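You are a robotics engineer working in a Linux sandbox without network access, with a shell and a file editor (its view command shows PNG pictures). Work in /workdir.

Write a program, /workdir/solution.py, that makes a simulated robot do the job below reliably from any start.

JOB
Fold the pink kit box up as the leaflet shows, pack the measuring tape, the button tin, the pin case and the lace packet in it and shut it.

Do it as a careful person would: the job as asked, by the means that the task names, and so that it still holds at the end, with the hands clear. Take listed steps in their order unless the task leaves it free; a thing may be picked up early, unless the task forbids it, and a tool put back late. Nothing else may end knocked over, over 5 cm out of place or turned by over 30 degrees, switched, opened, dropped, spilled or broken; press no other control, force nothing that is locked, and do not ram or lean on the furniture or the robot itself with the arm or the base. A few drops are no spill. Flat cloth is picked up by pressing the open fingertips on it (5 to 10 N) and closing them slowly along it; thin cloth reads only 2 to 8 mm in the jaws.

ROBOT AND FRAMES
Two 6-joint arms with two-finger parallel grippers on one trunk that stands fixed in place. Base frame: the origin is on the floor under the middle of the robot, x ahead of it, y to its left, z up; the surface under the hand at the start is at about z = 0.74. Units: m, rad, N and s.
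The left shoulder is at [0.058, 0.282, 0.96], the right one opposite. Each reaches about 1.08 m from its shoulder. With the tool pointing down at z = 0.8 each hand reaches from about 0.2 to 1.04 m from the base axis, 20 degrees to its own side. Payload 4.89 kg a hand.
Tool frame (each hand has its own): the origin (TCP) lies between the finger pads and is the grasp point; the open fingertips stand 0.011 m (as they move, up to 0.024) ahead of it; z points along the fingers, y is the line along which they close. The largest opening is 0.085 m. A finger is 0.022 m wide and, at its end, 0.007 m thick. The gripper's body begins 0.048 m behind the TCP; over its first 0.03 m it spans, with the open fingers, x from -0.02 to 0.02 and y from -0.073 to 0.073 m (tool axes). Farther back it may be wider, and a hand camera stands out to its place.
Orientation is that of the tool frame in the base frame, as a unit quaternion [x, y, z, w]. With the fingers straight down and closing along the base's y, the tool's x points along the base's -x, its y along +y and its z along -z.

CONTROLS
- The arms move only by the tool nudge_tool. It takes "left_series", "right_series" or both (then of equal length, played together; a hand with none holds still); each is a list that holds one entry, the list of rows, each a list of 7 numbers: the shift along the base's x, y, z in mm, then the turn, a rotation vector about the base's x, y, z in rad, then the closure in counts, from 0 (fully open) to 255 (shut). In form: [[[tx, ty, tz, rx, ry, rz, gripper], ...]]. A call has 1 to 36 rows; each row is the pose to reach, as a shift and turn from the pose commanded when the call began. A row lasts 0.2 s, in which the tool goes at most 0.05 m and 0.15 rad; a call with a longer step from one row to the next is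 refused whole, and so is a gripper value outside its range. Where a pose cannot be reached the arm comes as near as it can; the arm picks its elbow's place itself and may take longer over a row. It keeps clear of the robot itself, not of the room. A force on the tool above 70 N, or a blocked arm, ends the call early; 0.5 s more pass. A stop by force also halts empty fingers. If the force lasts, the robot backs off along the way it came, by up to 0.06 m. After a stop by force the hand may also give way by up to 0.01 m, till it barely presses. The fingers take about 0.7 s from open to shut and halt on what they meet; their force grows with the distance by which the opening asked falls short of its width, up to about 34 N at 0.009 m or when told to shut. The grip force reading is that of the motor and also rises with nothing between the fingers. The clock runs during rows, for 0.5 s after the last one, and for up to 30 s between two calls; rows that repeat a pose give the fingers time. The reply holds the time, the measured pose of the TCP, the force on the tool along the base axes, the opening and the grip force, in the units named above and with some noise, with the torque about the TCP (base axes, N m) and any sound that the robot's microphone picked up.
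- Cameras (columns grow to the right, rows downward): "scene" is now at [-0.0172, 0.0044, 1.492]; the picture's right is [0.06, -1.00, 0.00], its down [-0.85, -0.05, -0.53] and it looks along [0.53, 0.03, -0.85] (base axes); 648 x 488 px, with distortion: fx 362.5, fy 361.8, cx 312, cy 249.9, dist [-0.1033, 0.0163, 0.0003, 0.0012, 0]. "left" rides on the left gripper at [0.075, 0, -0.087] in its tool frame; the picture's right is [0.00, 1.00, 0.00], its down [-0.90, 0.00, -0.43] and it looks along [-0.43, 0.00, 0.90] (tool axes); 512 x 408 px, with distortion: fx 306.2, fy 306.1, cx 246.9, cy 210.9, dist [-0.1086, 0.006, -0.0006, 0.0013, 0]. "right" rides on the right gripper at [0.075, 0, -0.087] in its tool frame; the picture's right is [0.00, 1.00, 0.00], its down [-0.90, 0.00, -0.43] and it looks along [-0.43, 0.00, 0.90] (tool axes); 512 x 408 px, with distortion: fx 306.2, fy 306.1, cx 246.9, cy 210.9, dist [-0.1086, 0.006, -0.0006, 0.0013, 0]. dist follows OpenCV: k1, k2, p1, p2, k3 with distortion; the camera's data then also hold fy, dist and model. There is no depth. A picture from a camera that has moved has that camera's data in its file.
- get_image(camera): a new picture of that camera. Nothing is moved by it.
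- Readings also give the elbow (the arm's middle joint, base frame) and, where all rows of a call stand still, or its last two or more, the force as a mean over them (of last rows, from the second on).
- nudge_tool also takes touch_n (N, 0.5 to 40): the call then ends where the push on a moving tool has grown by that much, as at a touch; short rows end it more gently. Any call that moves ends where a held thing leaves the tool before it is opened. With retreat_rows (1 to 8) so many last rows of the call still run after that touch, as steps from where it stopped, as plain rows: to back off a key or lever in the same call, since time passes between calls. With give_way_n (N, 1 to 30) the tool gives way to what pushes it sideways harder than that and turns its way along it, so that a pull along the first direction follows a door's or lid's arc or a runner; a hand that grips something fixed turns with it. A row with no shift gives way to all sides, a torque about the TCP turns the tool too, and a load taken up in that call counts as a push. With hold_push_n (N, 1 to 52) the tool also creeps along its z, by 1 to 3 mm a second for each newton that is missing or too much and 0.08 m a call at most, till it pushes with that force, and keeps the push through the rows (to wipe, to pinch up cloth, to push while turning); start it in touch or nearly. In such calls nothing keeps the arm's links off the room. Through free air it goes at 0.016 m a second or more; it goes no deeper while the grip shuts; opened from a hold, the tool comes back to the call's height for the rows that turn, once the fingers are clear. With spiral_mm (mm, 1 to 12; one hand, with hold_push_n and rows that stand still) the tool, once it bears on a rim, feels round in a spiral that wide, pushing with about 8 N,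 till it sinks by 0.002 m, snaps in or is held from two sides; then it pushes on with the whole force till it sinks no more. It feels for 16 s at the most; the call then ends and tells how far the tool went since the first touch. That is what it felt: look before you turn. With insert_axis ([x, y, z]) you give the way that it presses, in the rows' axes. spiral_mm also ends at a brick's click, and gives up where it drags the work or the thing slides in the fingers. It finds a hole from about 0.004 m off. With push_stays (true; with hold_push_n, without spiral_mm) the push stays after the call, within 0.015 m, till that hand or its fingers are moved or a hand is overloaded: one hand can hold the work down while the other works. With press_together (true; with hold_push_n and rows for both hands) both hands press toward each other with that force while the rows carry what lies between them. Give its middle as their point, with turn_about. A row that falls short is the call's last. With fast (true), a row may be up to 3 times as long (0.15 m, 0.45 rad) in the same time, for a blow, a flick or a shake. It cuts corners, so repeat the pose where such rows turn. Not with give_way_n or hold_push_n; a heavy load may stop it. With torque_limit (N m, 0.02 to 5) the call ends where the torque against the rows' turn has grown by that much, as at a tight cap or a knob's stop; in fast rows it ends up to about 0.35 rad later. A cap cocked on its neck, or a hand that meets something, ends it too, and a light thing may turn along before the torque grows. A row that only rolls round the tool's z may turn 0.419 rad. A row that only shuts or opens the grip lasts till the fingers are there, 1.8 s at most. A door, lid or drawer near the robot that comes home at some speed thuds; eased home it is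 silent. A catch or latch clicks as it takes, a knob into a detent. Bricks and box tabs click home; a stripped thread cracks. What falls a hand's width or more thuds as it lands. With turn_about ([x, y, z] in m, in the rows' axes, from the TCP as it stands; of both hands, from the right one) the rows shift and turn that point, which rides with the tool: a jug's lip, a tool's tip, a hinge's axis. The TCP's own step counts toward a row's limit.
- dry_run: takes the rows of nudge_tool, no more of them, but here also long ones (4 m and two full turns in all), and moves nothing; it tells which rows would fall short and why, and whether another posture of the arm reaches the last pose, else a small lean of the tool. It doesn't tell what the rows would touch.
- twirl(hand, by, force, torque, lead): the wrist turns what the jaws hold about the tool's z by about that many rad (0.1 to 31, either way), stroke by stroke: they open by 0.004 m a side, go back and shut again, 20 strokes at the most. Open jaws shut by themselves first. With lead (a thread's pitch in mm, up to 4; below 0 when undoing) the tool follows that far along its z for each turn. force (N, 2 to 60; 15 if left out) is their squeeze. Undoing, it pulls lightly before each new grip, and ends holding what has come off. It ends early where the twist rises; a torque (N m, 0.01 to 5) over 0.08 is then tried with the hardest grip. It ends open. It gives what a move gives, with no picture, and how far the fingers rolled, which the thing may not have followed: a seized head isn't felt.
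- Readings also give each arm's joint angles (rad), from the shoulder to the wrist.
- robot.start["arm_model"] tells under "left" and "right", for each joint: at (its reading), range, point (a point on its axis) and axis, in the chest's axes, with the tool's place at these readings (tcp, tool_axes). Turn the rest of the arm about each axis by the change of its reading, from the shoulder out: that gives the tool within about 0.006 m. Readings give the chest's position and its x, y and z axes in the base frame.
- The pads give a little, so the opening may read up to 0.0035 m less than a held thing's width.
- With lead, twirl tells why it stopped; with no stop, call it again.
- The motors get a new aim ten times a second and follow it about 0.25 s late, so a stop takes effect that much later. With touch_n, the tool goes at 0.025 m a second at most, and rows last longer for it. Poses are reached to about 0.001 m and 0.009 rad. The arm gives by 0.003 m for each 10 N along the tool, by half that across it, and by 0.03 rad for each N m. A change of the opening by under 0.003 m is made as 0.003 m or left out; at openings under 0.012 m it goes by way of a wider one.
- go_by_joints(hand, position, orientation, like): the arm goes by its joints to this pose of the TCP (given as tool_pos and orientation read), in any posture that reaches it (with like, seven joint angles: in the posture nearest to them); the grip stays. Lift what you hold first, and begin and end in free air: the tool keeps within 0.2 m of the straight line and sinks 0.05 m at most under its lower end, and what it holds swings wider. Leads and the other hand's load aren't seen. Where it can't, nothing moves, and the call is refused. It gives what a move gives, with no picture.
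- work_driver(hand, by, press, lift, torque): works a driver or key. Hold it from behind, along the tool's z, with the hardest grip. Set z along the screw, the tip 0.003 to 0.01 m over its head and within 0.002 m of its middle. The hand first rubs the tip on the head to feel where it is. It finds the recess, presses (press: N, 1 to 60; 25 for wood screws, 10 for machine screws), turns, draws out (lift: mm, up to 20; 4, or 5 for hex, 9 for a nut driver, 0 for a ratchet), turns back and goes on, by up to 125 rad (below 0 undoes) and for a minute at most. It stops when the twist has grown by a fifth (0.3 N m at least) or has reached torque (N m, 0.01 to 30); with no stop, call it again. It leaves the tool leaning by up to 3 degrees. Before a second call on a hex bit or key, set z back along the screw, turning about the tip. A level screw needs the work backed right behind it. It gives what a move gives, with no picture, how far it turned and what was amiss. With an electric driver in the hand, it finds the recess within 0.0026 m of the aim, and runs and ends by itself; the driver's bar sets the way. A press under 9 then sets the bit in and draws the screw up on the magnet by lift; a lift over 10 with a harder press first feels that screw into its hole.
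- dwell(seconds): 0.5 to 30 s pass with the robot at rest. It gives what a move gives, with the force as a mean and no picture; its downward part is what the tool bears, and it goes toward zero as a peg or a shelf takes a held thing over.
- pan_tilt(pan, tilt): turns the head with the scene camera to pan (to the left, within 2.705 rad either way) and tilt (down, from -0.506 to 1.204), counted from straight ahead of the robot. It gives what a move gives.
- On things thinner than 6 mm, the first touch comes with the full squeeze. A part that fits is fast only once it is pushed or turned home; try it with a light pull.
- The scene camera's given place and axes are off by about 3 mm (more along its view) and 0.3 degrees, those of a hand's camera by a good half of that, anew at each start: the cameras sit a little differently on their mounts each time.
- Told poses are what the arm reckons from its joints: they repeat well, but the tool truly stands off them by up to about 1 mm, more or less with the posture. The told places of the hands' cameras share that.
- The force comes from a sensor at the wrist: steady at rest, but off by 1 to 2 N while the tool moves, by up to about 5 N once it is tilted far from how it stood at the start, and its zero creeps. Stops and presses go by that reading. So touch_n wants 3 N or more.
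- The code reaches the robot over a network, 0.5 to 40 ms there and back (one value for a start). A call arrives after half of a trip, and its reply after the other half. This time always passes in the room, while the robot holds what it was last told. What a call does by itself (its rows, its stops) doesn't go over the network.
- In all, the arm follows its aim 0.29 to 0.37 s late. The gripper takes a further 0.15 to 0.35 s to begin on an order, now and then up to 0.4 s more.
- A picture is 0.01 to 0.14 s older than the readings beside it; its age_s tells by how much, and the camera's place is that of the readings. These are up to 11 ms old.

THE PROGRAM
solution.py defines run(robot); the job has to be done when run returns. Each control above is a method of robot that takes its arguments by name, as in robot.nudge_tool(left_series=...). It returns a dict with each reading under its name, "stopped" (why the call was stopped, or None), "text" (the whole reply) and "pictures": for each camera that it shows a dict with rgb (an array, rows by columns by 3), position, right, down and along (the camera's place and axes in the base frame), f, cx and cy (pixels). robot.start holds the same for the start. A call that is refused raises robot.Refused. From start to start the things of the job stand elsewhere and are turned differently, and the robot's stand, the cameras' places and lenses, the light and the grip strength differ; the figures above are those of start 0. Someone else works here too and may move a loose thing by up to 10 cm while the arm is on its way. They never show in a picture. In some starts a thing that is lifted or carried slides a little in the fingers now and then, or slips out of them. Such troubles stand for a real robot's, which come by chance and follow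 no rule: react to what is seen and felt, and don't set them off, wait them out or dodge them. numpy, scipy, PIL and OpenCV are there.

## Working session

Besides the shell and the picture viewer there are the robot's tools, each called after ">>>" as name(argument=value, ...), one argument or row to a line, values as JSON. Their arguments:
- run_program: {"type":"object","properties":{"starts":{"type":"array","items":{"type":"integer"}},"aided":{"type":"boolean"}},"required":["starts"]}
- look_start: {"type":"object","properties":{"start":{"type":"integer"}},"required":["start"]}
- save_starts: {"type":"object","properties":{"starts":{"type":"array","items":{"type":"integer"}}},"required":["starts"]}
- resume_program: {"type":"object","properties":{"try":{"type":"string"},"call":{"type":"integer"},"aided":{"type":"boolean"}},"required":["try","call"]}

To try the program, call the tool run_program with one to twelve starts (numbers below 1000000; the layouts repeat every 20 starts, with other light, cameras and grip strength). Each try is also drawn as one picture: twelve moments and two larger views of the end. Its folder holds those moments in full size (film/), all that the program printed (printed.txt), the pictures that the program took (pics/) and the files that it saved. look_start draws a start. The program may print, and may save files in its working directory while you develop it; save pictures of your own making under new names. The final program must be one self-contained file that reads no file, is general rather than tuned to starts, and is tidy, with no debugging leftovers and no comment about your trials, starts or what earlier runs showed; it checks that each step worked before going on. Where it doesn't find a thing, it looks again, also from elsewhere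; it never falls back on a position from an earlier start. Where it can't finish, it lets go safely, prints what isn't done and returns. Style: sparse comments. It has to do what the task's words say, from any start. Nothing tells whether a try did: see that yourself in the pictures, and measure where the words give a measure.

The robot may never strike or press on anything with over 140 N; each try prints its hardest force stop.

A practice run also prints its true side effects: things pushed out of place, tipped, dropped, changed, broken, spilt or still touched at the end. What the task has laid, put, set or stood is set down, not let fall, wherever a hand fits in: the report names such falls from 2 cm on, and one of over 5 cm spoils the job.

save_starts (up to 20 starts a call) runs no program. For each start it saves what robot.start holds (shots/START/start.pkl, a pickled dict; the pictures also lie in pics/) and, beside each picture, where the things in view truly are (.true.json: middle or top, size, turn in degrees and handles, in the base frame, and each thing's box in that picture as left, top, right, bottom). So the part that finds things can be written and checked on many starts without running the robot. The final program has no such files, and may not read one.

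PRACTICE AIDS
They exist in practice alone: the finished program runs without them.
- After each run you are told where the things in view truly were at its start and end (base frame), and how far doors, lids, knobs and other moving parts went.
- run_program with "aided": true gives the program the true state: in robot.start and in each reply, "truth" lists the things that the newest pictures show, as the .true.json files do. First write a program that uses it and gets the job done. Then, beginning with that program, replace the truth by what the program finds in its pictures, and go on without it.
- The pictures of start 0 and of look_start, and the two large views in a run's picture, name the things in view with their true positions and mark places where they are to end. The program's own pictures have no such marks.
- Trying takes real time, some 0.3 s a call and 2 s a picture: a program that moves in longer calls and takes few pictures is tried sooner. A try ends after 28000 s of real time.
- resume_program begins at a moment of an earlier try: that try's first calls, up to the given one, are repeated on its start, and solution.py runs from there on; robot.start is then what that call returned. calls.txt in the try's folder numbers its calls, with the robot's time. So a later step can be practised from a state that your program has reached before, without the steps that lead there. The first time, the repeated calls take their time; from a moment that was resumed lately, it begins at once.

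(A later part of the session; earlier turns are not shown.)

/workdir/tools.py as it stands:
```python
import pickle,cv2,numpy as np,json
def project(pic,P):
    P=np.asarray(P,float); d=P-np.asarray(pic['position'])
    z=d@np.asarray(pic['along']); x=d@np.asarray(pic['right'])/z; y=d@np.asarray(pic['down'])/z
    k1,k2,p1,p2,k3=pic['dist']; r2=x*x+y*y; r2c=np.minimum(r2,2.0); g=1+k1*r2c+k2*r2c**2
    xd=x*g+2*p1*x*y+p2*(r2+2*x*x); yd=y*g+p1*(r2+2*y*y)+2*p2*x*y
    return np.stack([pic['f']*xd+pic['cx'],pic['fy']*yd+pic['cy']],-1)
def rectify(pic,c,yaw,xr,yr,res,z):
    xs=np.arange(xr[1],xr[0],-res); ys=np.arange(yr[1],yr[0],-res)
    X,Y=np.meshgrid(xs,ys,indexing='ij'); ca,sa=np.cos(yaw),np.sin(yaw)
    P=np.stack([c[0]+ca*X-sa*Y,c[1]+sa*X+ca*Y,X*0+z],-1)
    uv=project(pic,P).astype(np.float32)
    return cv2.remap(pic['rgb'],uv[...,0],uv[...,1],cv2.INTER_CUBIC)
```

```bash
cd /workdir && cat e_sides.py && echo ------- && cat e_wings.py && echo ------ && cat e_shut.py && cat lay.py && python lay.py
```

```text
def run(robot):
    g=Rig(robot); g.setbox([456.5,212],5.0)
    RH=Rx(35)*Rz(90)*DOWN
    g.go(left=[T([-160,25,100],DOWN,40)],right=[T([0,-45,120],RH,60)])
    hold(g,'right',(0,-45),RH,60,40)
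    for name,sg in [('left side',-1),('right side',1)]:
        f=Flap(g,'left',name,(sg*139.5,28),(sg,0),48,DOWN)
        f.go([f.P(55,80)])
        if sg<0: f.table()
        f.lift()
        f.go(f.path(91,159),v=10,hold=26); f.rep('over')
        f.go(f.path(70,159)[::-2]+[f.P(25,80)],v=20); f.rep('rest')
    for sg in (1,-1): ear(g,'left',sg,1,152,8)
    g.go(left=[T([-50,150,150],DOWN)])
    unhold(g,'right')
    print(g.st['t'],g.angles()); truthbox(g)
    LH=Rx(-35)*Rz(-90)*DOWN
    g.go(right=[T([-110,-115,100],DOWN)],left=[T([0,15,120],LH,50)])
    hold(g,'left',(0,15),LH,50,40)
    for sg in (-1,1):
        ear(g,'right',sg,-1,150,8)
        g.go(right=[T([sg*116,-50,70],DOWN),T([sg*116,-50,32],DOWN),T([sg*101,-50,32],DOWN)],v=25,hold=2,tag='nudge'); print(g.angles())
        g.go(right=[T([sg*116,-50,32],DOWN),T([sg*116,-70,70],DOWN)]); print(g.angles())
    f=Flap(g,'right','front wall',(0,-182),(0,-1),100.5,Rz(90)*DOWN)
    f.go([f.P(108,70)]); f.table(); f.lift(n=10,top=40); f.O=0
    f.go([f.P(100*cs(a)[0],100*cs(a)[1]-15) for a in (50,60,70,80)]+[f.P(0,85)],v=8); f.rep('up'); print(g.n,g.angles())
    for r,z in [(-25,86),(-42,86),(-55,82),(-62,70),(-64,58),(-64,50),(-63,42),(-61,34),(-55,25),(-47,17),(-42,17),(-36,19)]:
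        f.go([f.P(r,z)],v=5); f.rep('roll %d'%g.n); print(g.angles()[:70])
-------
def run(robot):
    g=Rig(robot); g.setbox([457.5,212],5.0); g.grip={'left':cnt(50),'right':255}; g.holder=('left',40)
    f=Flap(g,'right','front wall',(0,-182),(0,-1),100.5,Rz(90)*DOWN); f.O=0
    g.cmd['right']=g.W(*f.P(-36-0.8,19)[:2])
    R=Rx(-10)*Rz(90)*DOWN
    P=lambda y,z:T([0,y,z],R,0,(11,0,0))
    f.go([f.P(-44,17),P(-54,12),P(-53,8),P(-64,8),P(-73,8),P(-84,8)],v=3)
    f.go([P(-60,12),f.P(-45,70),f.P(-14.5,70),f.P(-14.5,56)])
    f.go([f.P(-14.5,41)],v=3)
    f.go([f.P(-14.5,80)]); print(g.angles())
    unhold(g,'left'); truthbox(g)
    g.go(left=[T([0,150,160],Rx(-15)*Rz(-45)*DOWN,40)])
    carry(g,'right',(0,-77.5),DOWN,(490,110),0); truthbox(g)
    g.go(left=[T([-135,232,100],DOWN,40)],right=[T([0,60,120],Rx(15)*Rz(60)*DOWN,60),T([0,160,120],RH,60)])
    hold(g,'right',(0,160),RH,60,40); print('held',g.n)
    def wing(h,name,sg,y,peak):
        f=Flap(g,h,name,(sg*127.5,y),(sg,0),40,DOWN)
        f.go([f.P(47,70)])
        f.table()
        f.lift()
        f.go(f.path(91,peak),v=10,hold=20); f.rep('over')
        f.go(f.path(70,peak)[::-2]+[f.P(25,70)],v=20); f.rep('rest'); print(g.n,g.angles())
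    wing('left','left lid wing',-1,230,168)
    wing('left','right lid wing',1,230,178)
    g.go(left=[T([0,345,80],RF,40)])
    unhold(g,'right',30); truthbox(g)
    g.go(right=[T([0,205,30],RH,60),T([0,205,12],RH,60)])
    g.go(right=[T([0,205,12],RH,60)]*6,hold_push_n=40,push_stays=True,insert_axis=[0,0,-1]); print('held',g.n)
    f=Flap(g,'left','lid flap',(0,323),(0,1),40,RF)
    f.table(); f.lift(n=15)
    f.go(f.path(91,168),v=10,hold=10); f.rep('over')
    f.go(f.path(70,168)[::-2]+[f.P(25,70)],v=20); f.rep('rest'); print(g.n,g.angles())
------
def run(robot):
    g=Rig(robot); g.setbox([491,108.3],0); g.grip={'left':cnt(40),'right':cnt(60)}; g.holder=('right',40)
    def ang(t):
        print(t,g.n,[g.T[k]['now'] if k in g.T else None for k in ('back wall','lid','lid flap','left lid wing','right lid wing')],g.force('left'),g.force('right'),g.angles()[-22:])
    f=Flap(g,'left','lid flap',(0,323),(0,1),40,RF)
    f.go(f.path(91,120),v=10); f.rep('over')
    f.go(f.path(40,120)[::-2]+[f.P(42,70)],v=20); f.rep('rest')
    unhold(g,'right'); truthbox(g)
    hold(g,'right',(0,-20),RH,60,30)
    def G(a,o=0,up=0):
        R=Rx(a-28); c,n=cs(a); L=201.5+min(1.5,a/2)
        return (np.array([0,81.5+L*c,1.5+L*n])+R.apply([0,0,41+up]),R*DOWN,cnt(o))
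    g.go(left=[G(0,30,45),G(0,30)])
    g.go(left=[G(0)]); ang('grip')
    g.go(left=[G(a) for a in (2,5,10,15,20,25,30,40,50,60,70,78,86)],v=20); ang('up')
    g.go(left=[G(a) for a in (75,65,55,45,38)],v=35); ang('down')
    g.go(left=[G(38,30)]); g.go(left=[G(38,30,45)]); ang('free')
    if g.T['back wall']['now']<20: return
    unhold(g,'right'); print('calls',g.n)
    RS=Rx(-35)*DOWN; O=66
    def S(y,z): return T([0,y,z],RS,O,(0,-O/2-2.5,0))
    def lid(t,s): c,n=cs(t); return S(81.5-s*n+1.5*c,49.5+s*c+1.5*n)
    RP=Rx(30)*Rz(90)*DOWN
    def Q(y,z): return T([0,y,z],RP,0,(-11,0,0))
    g.go(left=[S(305,150),S(295,65)])
    g.go(right=[Q(-72.5,80),Q(-72.5,62)])
    g.go(right=[g.local('right',True)]*5,hold_push_n=20,push_stays=True,insert_axis=[0,0,-1])
    g.go(left=[S(84+191*cs(a)[0],1.5+191*cs(a)[1]) for a in (20,30,40,50,60,70,80)]+[lid(0,120)],v=25); ang('up')
    if g.T['back wall']['now']<60: return
    def str_(t):
        c,n=cs(t); y=84-(O+2.5)*cs(35)[0]; return lid(t,(81.5+1.5*c-y)/n)
    g.go(left=[lid(15,105),lid(30,90),lid(42,78),str_(52),str_(58)],v=12); ang('58')
    g.sync('right'); g.go(right=[Q(-110,75),Q(-115,115)]); ang('off')
    def F(t,phi,r):
        c,n=cs(t); c2,n2=cs(t+phi); return Q(81.5-153*n-r*n2+1.5*c2,49.5+153*c+r*c2+1.5*n2)
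    for t,phi,r in ((62,35,34),(64,60,30),(66,80,29),(66,100,28),(69,115,27),(73,116,25),(76,113,23),(79,105,17)):
        g.go(left=[str_(t)],right=[F(t,phi,r)],v=8); ang('flap %d %d'%(t,phi))
    g.go(left=[str_(83)],right=[Q(-90,70)],v=8); ang('in')
    g.go(left=[str_(92)],right=[Q(-90,90)],v=8); ang('92')
    g.go(right=[Q(-45,90),Q(-45,68),Q(-45,59)],v=10,hold=10); ang('press')
    g.go(left=[S(50,130)]); g.go(right=[Q(-45,70)],v=3); ang('off'); g.go(right=[Q(-90,170)],hold=15); ang('off')
    g.snap('left','b')
import json,glob,numpy as np
for s in range(20):
    T={}
    for f in sorted(glob.glob(f'shots/{s}/pics/*.true.json')):
        d=json.load(open(f)); L=d if isinstance(d,list) else d.get('things',d)
        for t in L: T[t['name']]=t
    def f(n):
        t=T.get(n)
        if not t: return '-'
        c=t.get('centre',t.get('top')); return f"({c[0]:.3f},{c[1]:.3f},{c[2]:.3f}) {t.get('yaw')}"
    print(s,'box',f('pink kit box'),'| tray',f('notions tray'),'| leaf',f('box leaflet'))
0 box (0.457,0.212,0.741) 5.0 | tray (0.460,-0.146,0.745) -94.0 | leaf (0.796,0.115,0.873) -98.0
1 box (0.393,0.154,0.741) 17.0 | tray (0.473,-0.149,0.745) -89.0 | leaf (0.697,0.197,0.873) -75.0
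2 box (0.421,0.128,0.741) 0.0 | tray (0.414,-0.190,0.745) 90.0 | leaf (0.721,0.085,0.873) -100.0
3 box (0.458,0.141,0.741) -8.0 | tray (0.495,-0.184,0.745) 97.0 | leaf (0.878,0.009,0.873) -75.0
4 box (0.455,0.122,0.741) 0.0 | tray - | leaf (0.699,0.117,0.873) -91.0
5 box (0.405,0.154,0.741) -3.0 | tray - | leaf (0.686,0.246,0.873) -98.0
6 box (0.525,0.062,0.741) 21.0 | tray (0.550,-0.264,0.745) -88.0 | leaf -
7 box (0.467,0.174,0.741) -18.0 | tray (0.568,-0.155,0.745) 96.0 | leaf (0.758,0.194,0.873) -100.0
8 box (0.330,0.087,0.741) 9.0 | tray - | leaf (0.739,0.104,0.873) -106.0
9 box (0.481,0.084,0.741) 13.0 | tray - | leaf (0.776,0.156,0.873) -97.0
10 box (0.468,0.227,0.741) 2.0 | tray - | leaf (0.740,0.207,0.873) -86.0
11 box (0.468,0.151,0.741) 32.0 | tray - | leaf (0.779,0.222,0.873) -80.0
12 box (0.419,0.101,0.741) 25.0 | tray (0.447,-0.243,0.745) 95.0 | leaf (0.749,0.095,0.873) -98.0
13 box (0.393,0.189,0.741) -11.0 | tray (0.466,-0.157,0.745) 98.0 | leaf (0.673,0.167,0.873) -85.0
14 box (0.524,0.149,0.741) -13.0 | tray (0.638,-0.190,0.745) 109.0 | leaf (0.825,0.213,0.873) -89.0
15 box (0.516,0.092,0.741) -26.0 | tray (0.557,-0.185,0.745) -88.0 | leaf -
16 box (0.569,0.108,0.741) 37.0 | tray (0.598,-0.168,0.745) 89.0 | leaf (0.902,0.043,0.873) -86.0
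17 box (0.395,0.151,0.741) -15.0 | tray (0.458,-0.139,0.745) -87.0 | leaf (0.795,0.125,0.873) -97.0
18 box (0.475,0.097,0.741) 3.0 | tray - | leaf (0.833,0.072,0.873) -70.0
19 box (0.395,0.185,0.741) 17.0 | tray (0.541,-0.142,0.745) -87.0 | leaf (0.729,0.177,0.873) -99.0
```

View /workdir/start0/pics/000_scene.png

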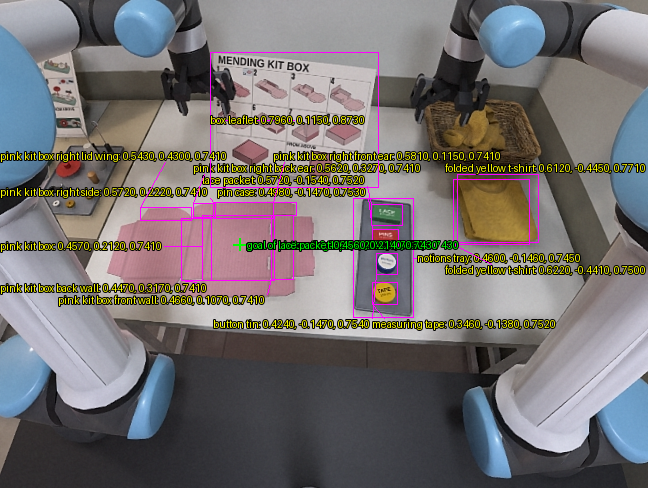

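```bash
cd /workdir && ls pics | head -50; ls runs | head -60; python - <<'E'
import pickle,cv2,numpy as np
ims=[]
for s in range(20):
    d=pickle.load(open(f'shots/{s}/start.pkl','rb'))
    im=d['pictures']['scene']['rgb'][20:400,40:560].copy()
    cv2.putText(im,str(s),(5,25),0,0.9,(255,0,0),2)
    ims.append(im)
for k in range(2):
    rows=[np.hstack(ims[k*10+i:k*10+i+3]+[np.zeros_like(ims[0])]*(3-len(ims[k*10+i:min(k*10+i+3,k*10+10)])))[:, :520*3] if i<9 else np.hstack([ims[k*10+9],ims[0]*0,ims[0]*0]) for i in (0,3,6,9)]
    cv2.imwrite(f'/tmp/mos{k}.png',np.vstack(rows)[...,::-1])
print(d.keys())
E
```

```text
a.png
all0.png
all1.png
box.png
leaf.png
002_start0
003_start0
004_start0
005_start0
006_start0
007_start0
008_start0
009_start0
010_start0
011_start0
012_start0
013_start0
014_start0
015_start0
016_start0
017_start0
018_start0
019_start0
020_start0
021_start0
022_start0
023_start0
024_start0
025_start0
026_start0
027_start0
028_start0
029_start0
030_start0
031_start0
032_start0
033_start0
034_start0
035_start0
036_start0
037_start0
038_start13
039_start13
040_start0
041_start0
042_start0
043_start0
044_start0
045_start0
dict_keys(['stopped', 'text', 't', 'left_tool_pos', 'left_orientation', 'left_contact_force', 'left_wrist_torque', 'left_opening', 'left_grasp_force', 'left_joint angles', 'left_elbow', 'right_tool_pos', 'right_orientation', 'right_contact_force', 'right_wrist_torque', 'right_opening', 'right_grasp_force', 'right_joint angles', 'right_elbow', 'chest position', 'chest axes', 'head pan, tilt', 'pictures', 'arm_model'])
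```

View /workdir/pics/leaf.png

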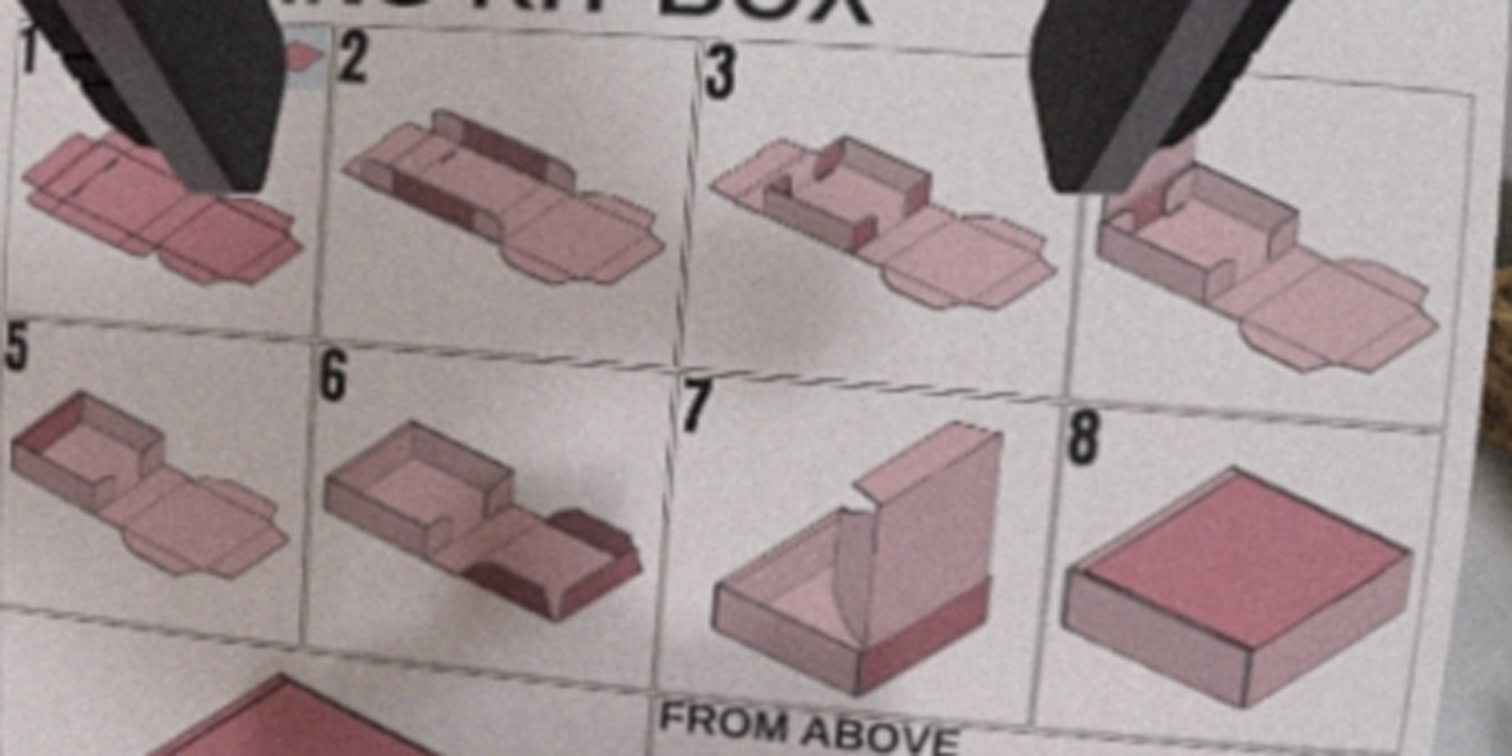

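View /tmp/mos0.png

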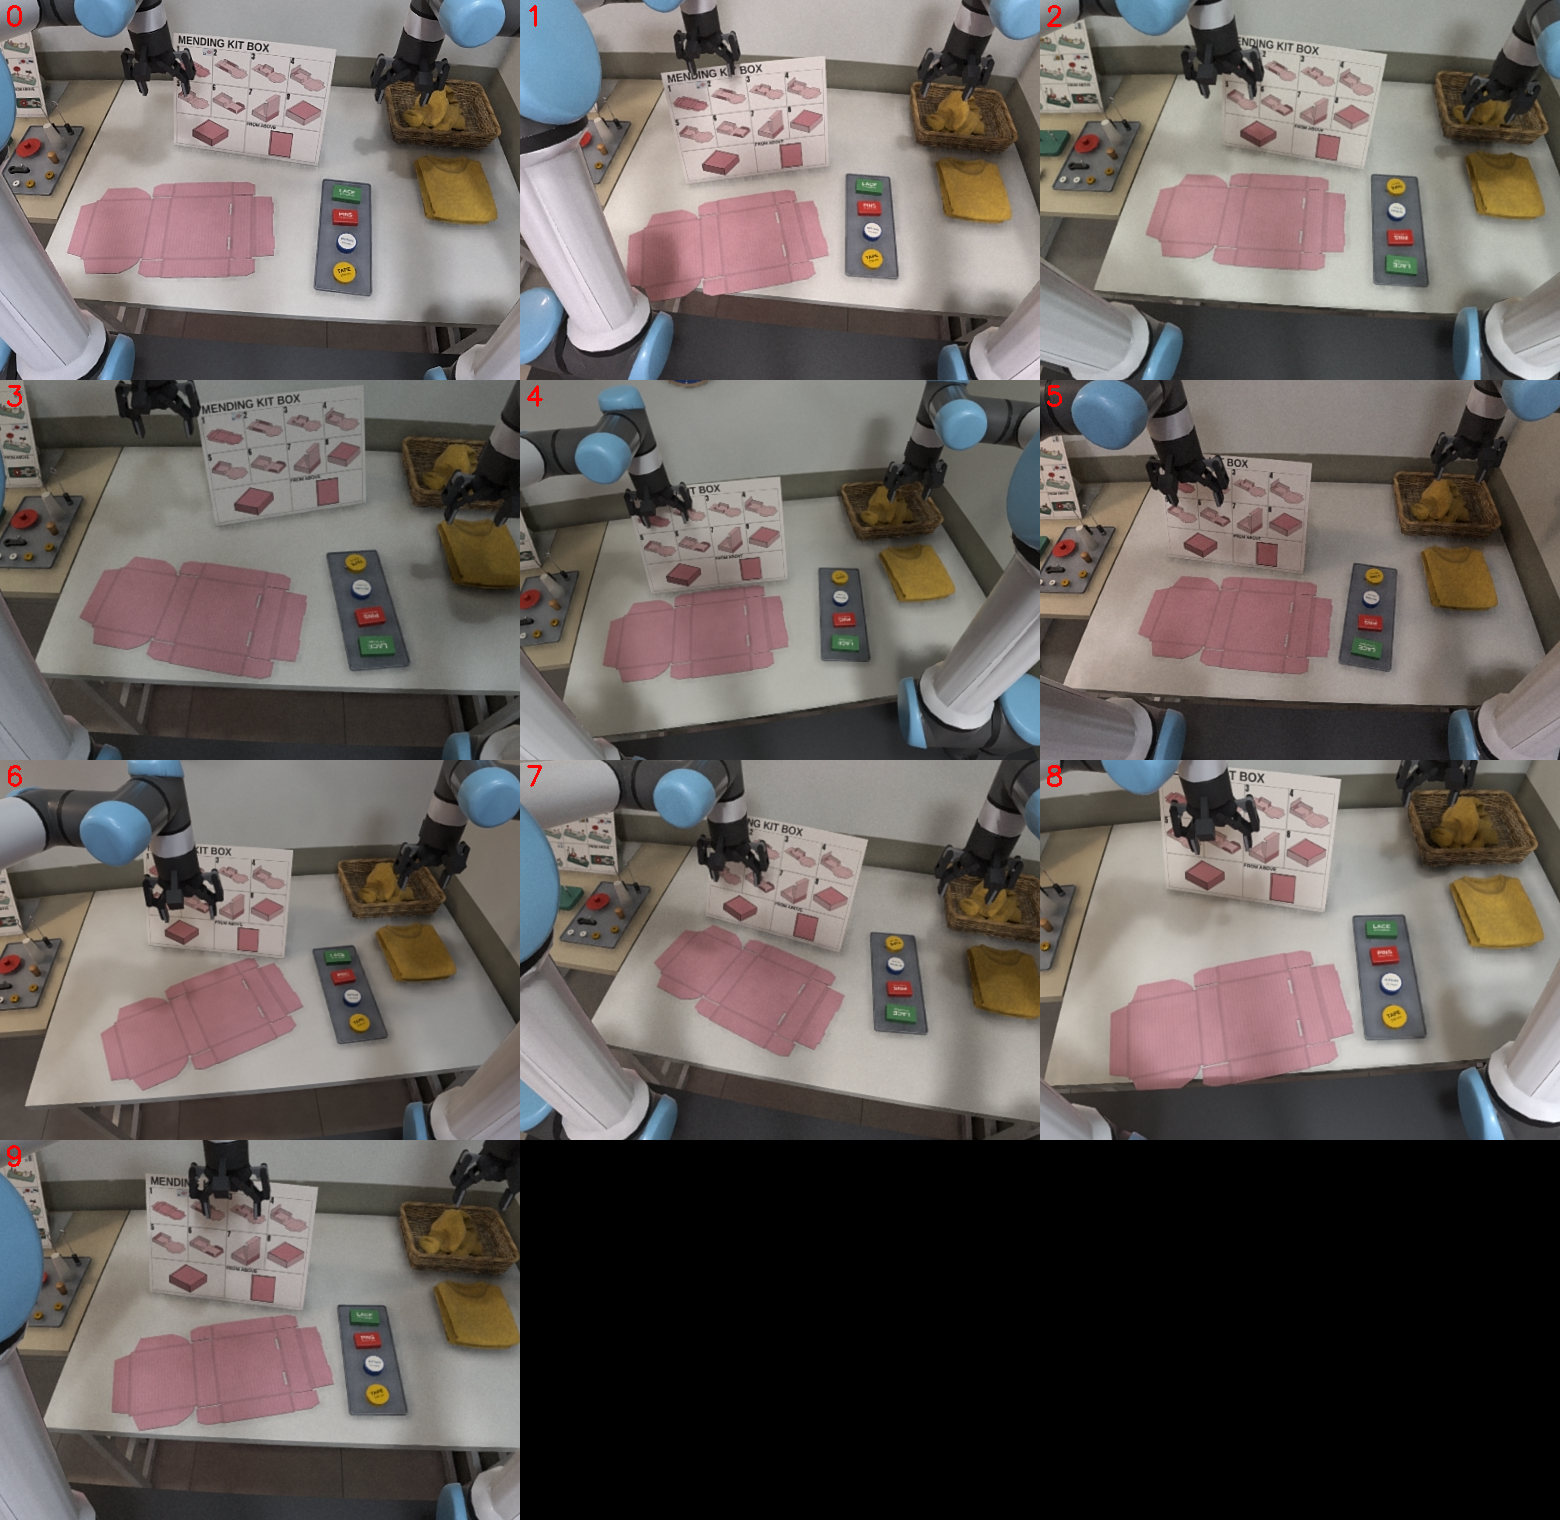

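View /tmp/mos1.png

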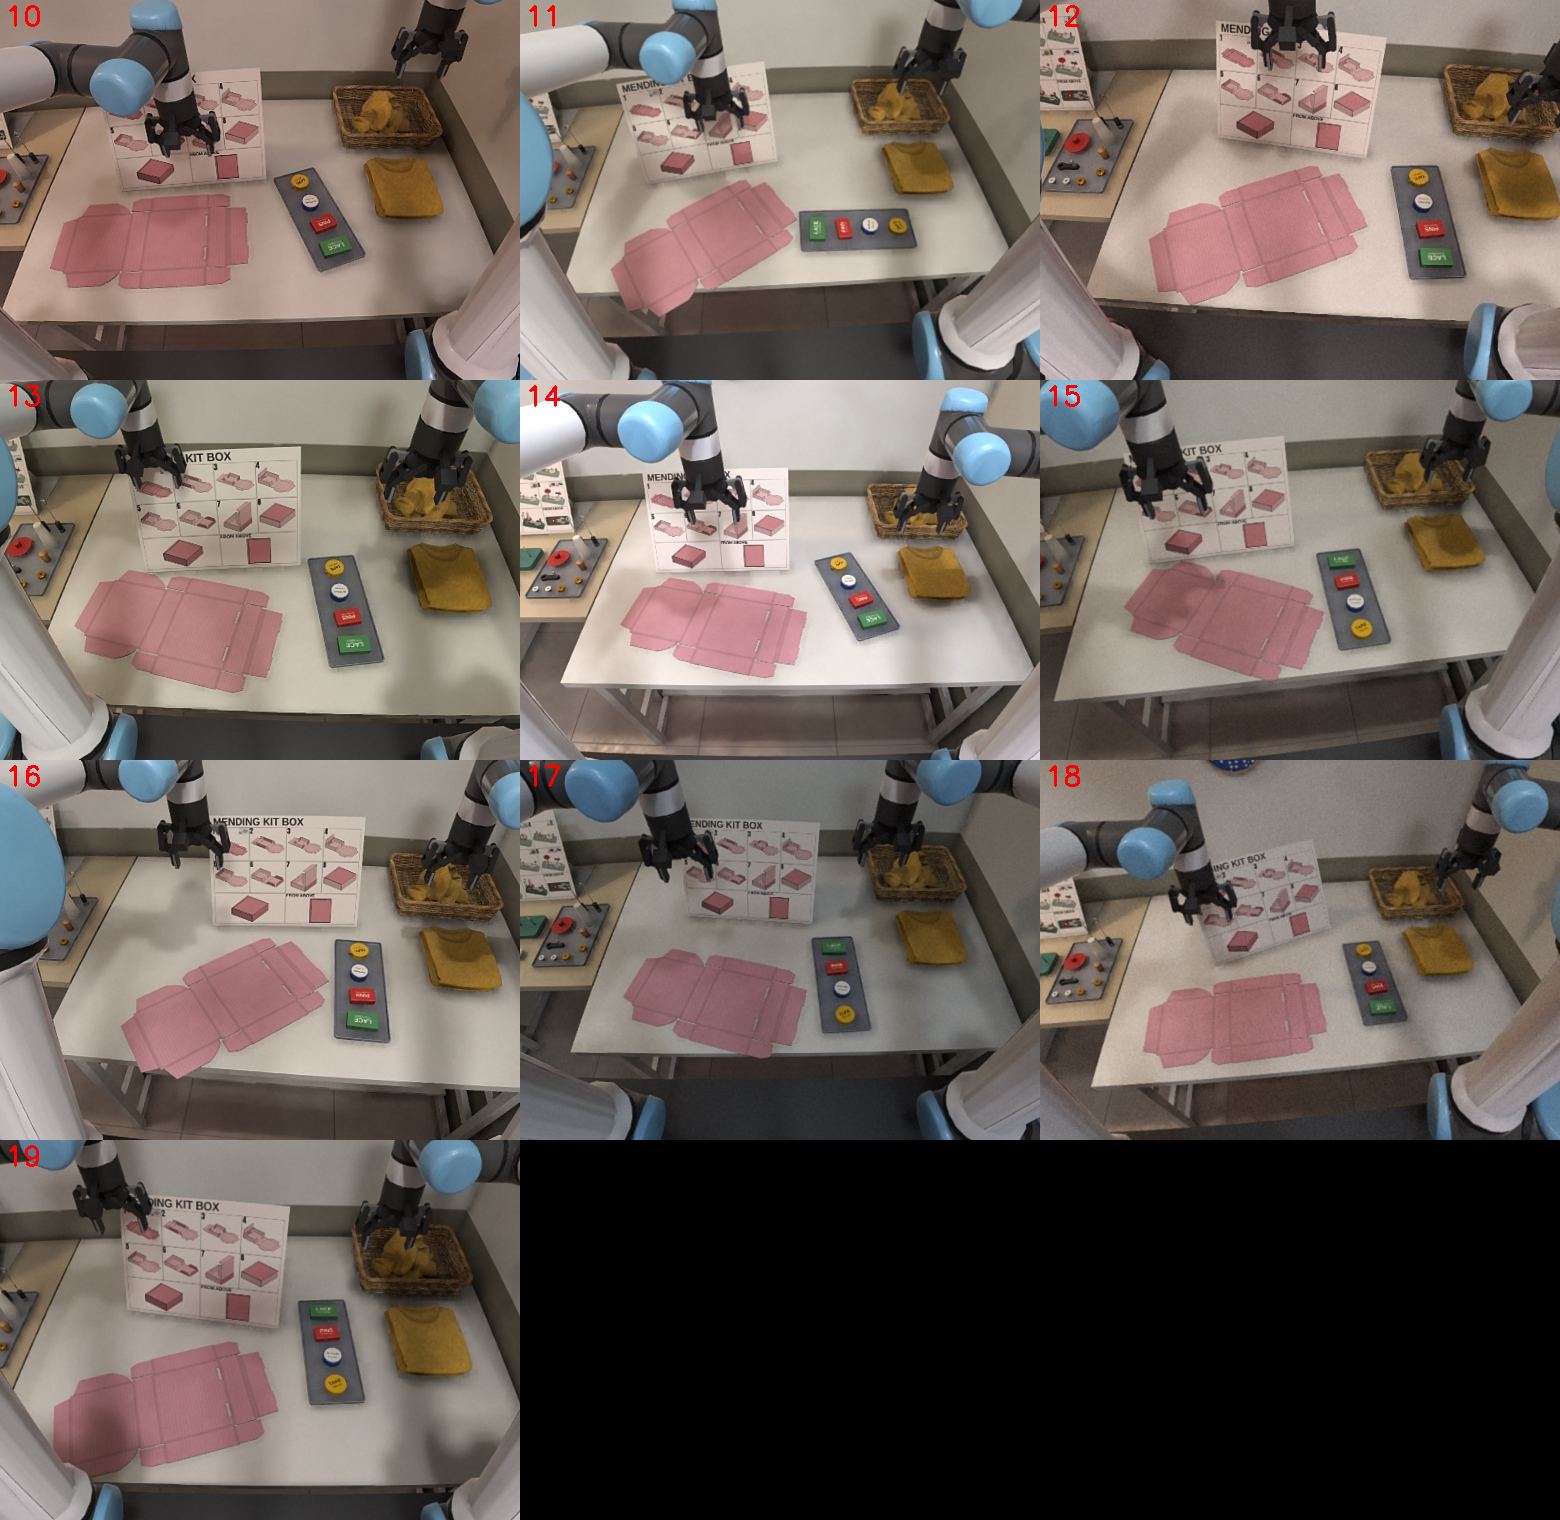

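```bash
cd /workdir && python - <<'E'
import pickle,cv2,numpy as np,json,glob
from tools import *
acc=[];
for s in range(20):
    d=pickle.load(open(f'shots/{s}/start.pkl','rb'))
    T={}
    for f in sorted(glob.glob(f'shots/{s}/pics/*.true.json')):
        j=json.load(open(f)); L=j if isinstance(j,list) else j.get('things',j)
        for t in L: T[t['name']]=t
    if s==0:
        for k,t in T.items():
            if 'pink' in k or 'tray' in k or 'tin' in k or 'tape' in k or 'pin c' in k or 'lace' in k: print({a:b for a,b in t.items() if a not in('box',)})
        print({k:(v if k!='rgb' else v.shape) for k,v in d['pictures']['left'].items()})
E
ls runs/*/*.pkl | head -40; ls runs/002_start0 runs/002_start0/pics
```

```text
{'name': 'pink kit box', 'centre': [0.457, 0.212, 0.741], 'size': [0.183, 0.163, 0.003], 'yaw': 5.0, 'tilt': 0, 'foot_top_z': [0.74, 0.743]}
{'name': 'measuring tape', 'centre': [0.346, -0.138, 0.752], 'size': [0.05, 0.05, 0.017], 'yaw': -74.0, 'tilt': 0, 'foot_top_z': [0.744, 0.761]}
{'name': 'pink kit box inside', 'top': [0.456, 0.214, 0.743], 'size': [0.156, 0.126], 'yaw': 5.0}
{'name': 'button tin', 'centre': [0.424, -0.147, 0.754], 'size': [0.048, 0.048, 0.02], 'yaw': -102.0, 'tilt': 0, 'foot_top_z': [0.744, 0.764]}
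{'name': 'pin case', 'centre': [0.498, -0.147, 0.753], 'size': [0.062, 0.04, 0.018], 'yaw': -90.0, 'tilt': 0, 'foot_top_z': [0.744, 0.762]}
{'name': 'lace packet', 'centre': [0.572, -0.154, 0.752], 'size': [0.072, 0.042, 0.017], 'yaw': -97.0, 'tilt': 0, 'foot_top_z': [0.744, 0.761]}
{'name': 'pink kit box right side', 'centre': [0.572, 0.222, 0.741], 'moves': 'turns', 'axis': [0.09, -1.0, 0.0], 'pivot': [0.548, 0.22, 0.741], 'now': 0.0, 'shut_open': [90.0, 0.0]}
{'name': 'pink kit box right back ear', 'centre': [0.562, 0.327, 0.741], 'handles': [[0.556, 0.347, 0.741]], 'moves': 'turns', 'axis': [1.0, 0.09, 0.0], 'pivot': [0.565, 0.3, 0.741], 'now': 0.0, 'shut_open': [90.0, 0.0]}
{'name': 'pink kit box right front ear', 'centre': [0.581, 0.115, 0.741], 'handles': [[0.579, 0.092, 0.741]], 'moves': 'turns', 'axis': [-1.0, -0.09, 0.0], 'pivot': [0.579, 0.145, 0.741], 'now': -0.0, 'shut_open': [90.0, 0.0]}
{'name': 'pink kit box right lid wing', 'centre': [0.543, 0.43, 0.741], 'handles': [[0.555, 0.442, 0.741]], 'moves': 'turns', 'axis': [0.09, -1.0, 0.0], 'pivot': [0.525, 0.425, 0.741], 'now': 0.0, 'shut_open': [90.0, 0.0]}
{'name': 'pink kit box back wall', 'centre': [0.447, 0.317, 0.741], 'moves': 'turns', 'axis': [1.0, 0.09, 0.0], 'pivot': [0.449, 0.293, 0.741], 'now': -0.0, 'shut_open': [90.0, 0.0]}
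{'name': 'notions tray', 'centre': [0.46, -0.146, 0.745], 'size': [0.13, 0.32, 0.011], 'yaw': -94.0, 'tilt': 0, 'foot_top_z': [0.74, 0.751]}
{'name': 'pink kit box front wall', 'centre': [0.466, 0.107, 0.741], 'moves': 'turns', 'axis': [-1.0, -0.09, 0.0], 'pivot': [0.464, 0.131, 0.741], 'now': -0.0, 'shut_open': [90.0, 0.0]}
{'position': array([0.5602, 0.2782, 1.094 ]), 'right': array([-0.001,  1.   , -0.001]), 'down': array([0.9031, 0.0014, 0.4293]), 'along': array([ 4.293e-01, -6.000e-04, -9.031e-01]), 'f': 306.2, 'cx': 246.9, 'cy': 210.9, 'fy': 306.1, 'dist': array([-0.1086,  0.006 , -0.0006,  0.0013,  0.    ]), 'model': 'radial', 'age_s': 0.118, 'rgb': (408, 512, 3)}
runs/002_start0/box0.pkl
runs/002_start0/box1.pkl
runs/002_start0/box2.pkl
runs/002_start0/box3.pkl
runs/002_start0/box4.pkl
runs/002_start0/box5.pkl
runs/002_start0/box6.pkl
runs/002_start0/leaf0.pkl
runs/002_start0/leaf1.pkl
runs/002_start0/leaf2.pkl
runs/002_start0/leaf3.pkl
runs/002_start0/leaf4.pkl
runs/002_start0/leaf5.pkl
runs/003_start0/a0.pkl
runs/003_start0/a1.pkl
runs/003_start0/a2.pkl
runs/003_start0/a3.pkl
runs/003_start0/fing0.pkl
runs/003_start0/fing120.pkl
runs/003_start0/fing160.pkl
runs/003_start0/fing200.pkl
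runs/003_start0/fing230.pkl
runs/003_start0/fing255.pkl
runs/003_start0/fing40.pkl
runs/003_start0/fing80.pkl
runs/004_start0/s0.pkl
runs/004_start0/s1.pkl
runs/010_start0/s1.pkl
runs/011_start0/s1.pkl
runs/013_start0/s1.pkl
runs/014_start0/s1.pkl
runs/015_start0/s1.pkl
runs/021_start0/s1.pkl
runs/026_start0/s1.pkl
runs/035_start0/a.pkl
runs/035_start0/b.pkl
runs/036_start0/a.pkl
runs/037_start0/a.pkl
runs/041_start0/a.pkl
runs/041_start0/b.pkl
runs/002_start0:
box0.pkl
box1.pkl
box2.pkl
box3.pkl
box4.pkl
box5.pkl
box6.pkl
calls.txt
film
film.png
leaf0.pkl
leaf1.pkl
leaf2.pkl
leaf3.pkl
leaf4.pkl
leaf5.pkl
pics
printed.txt
solution.py

runs/002_start0/pics:
000_left.json
000_left.png
000_right.json
000_right.png
000_scene.json
000_scene.png
002_left.json
002_left.png
004_left.json
004_left.png
007_left.json
007_left.png
009_left.json
009_left.png
011_left.json
011_left.png
014_left.json
014_left.png
016_left.json
016_left.png
018_left.json
018_left.png
021_left.json
021_left.png
023_left.json
023_left.png
025_left.json
025_left.png
028_left.json
028_left.png
030_left.json
030_left.png
```

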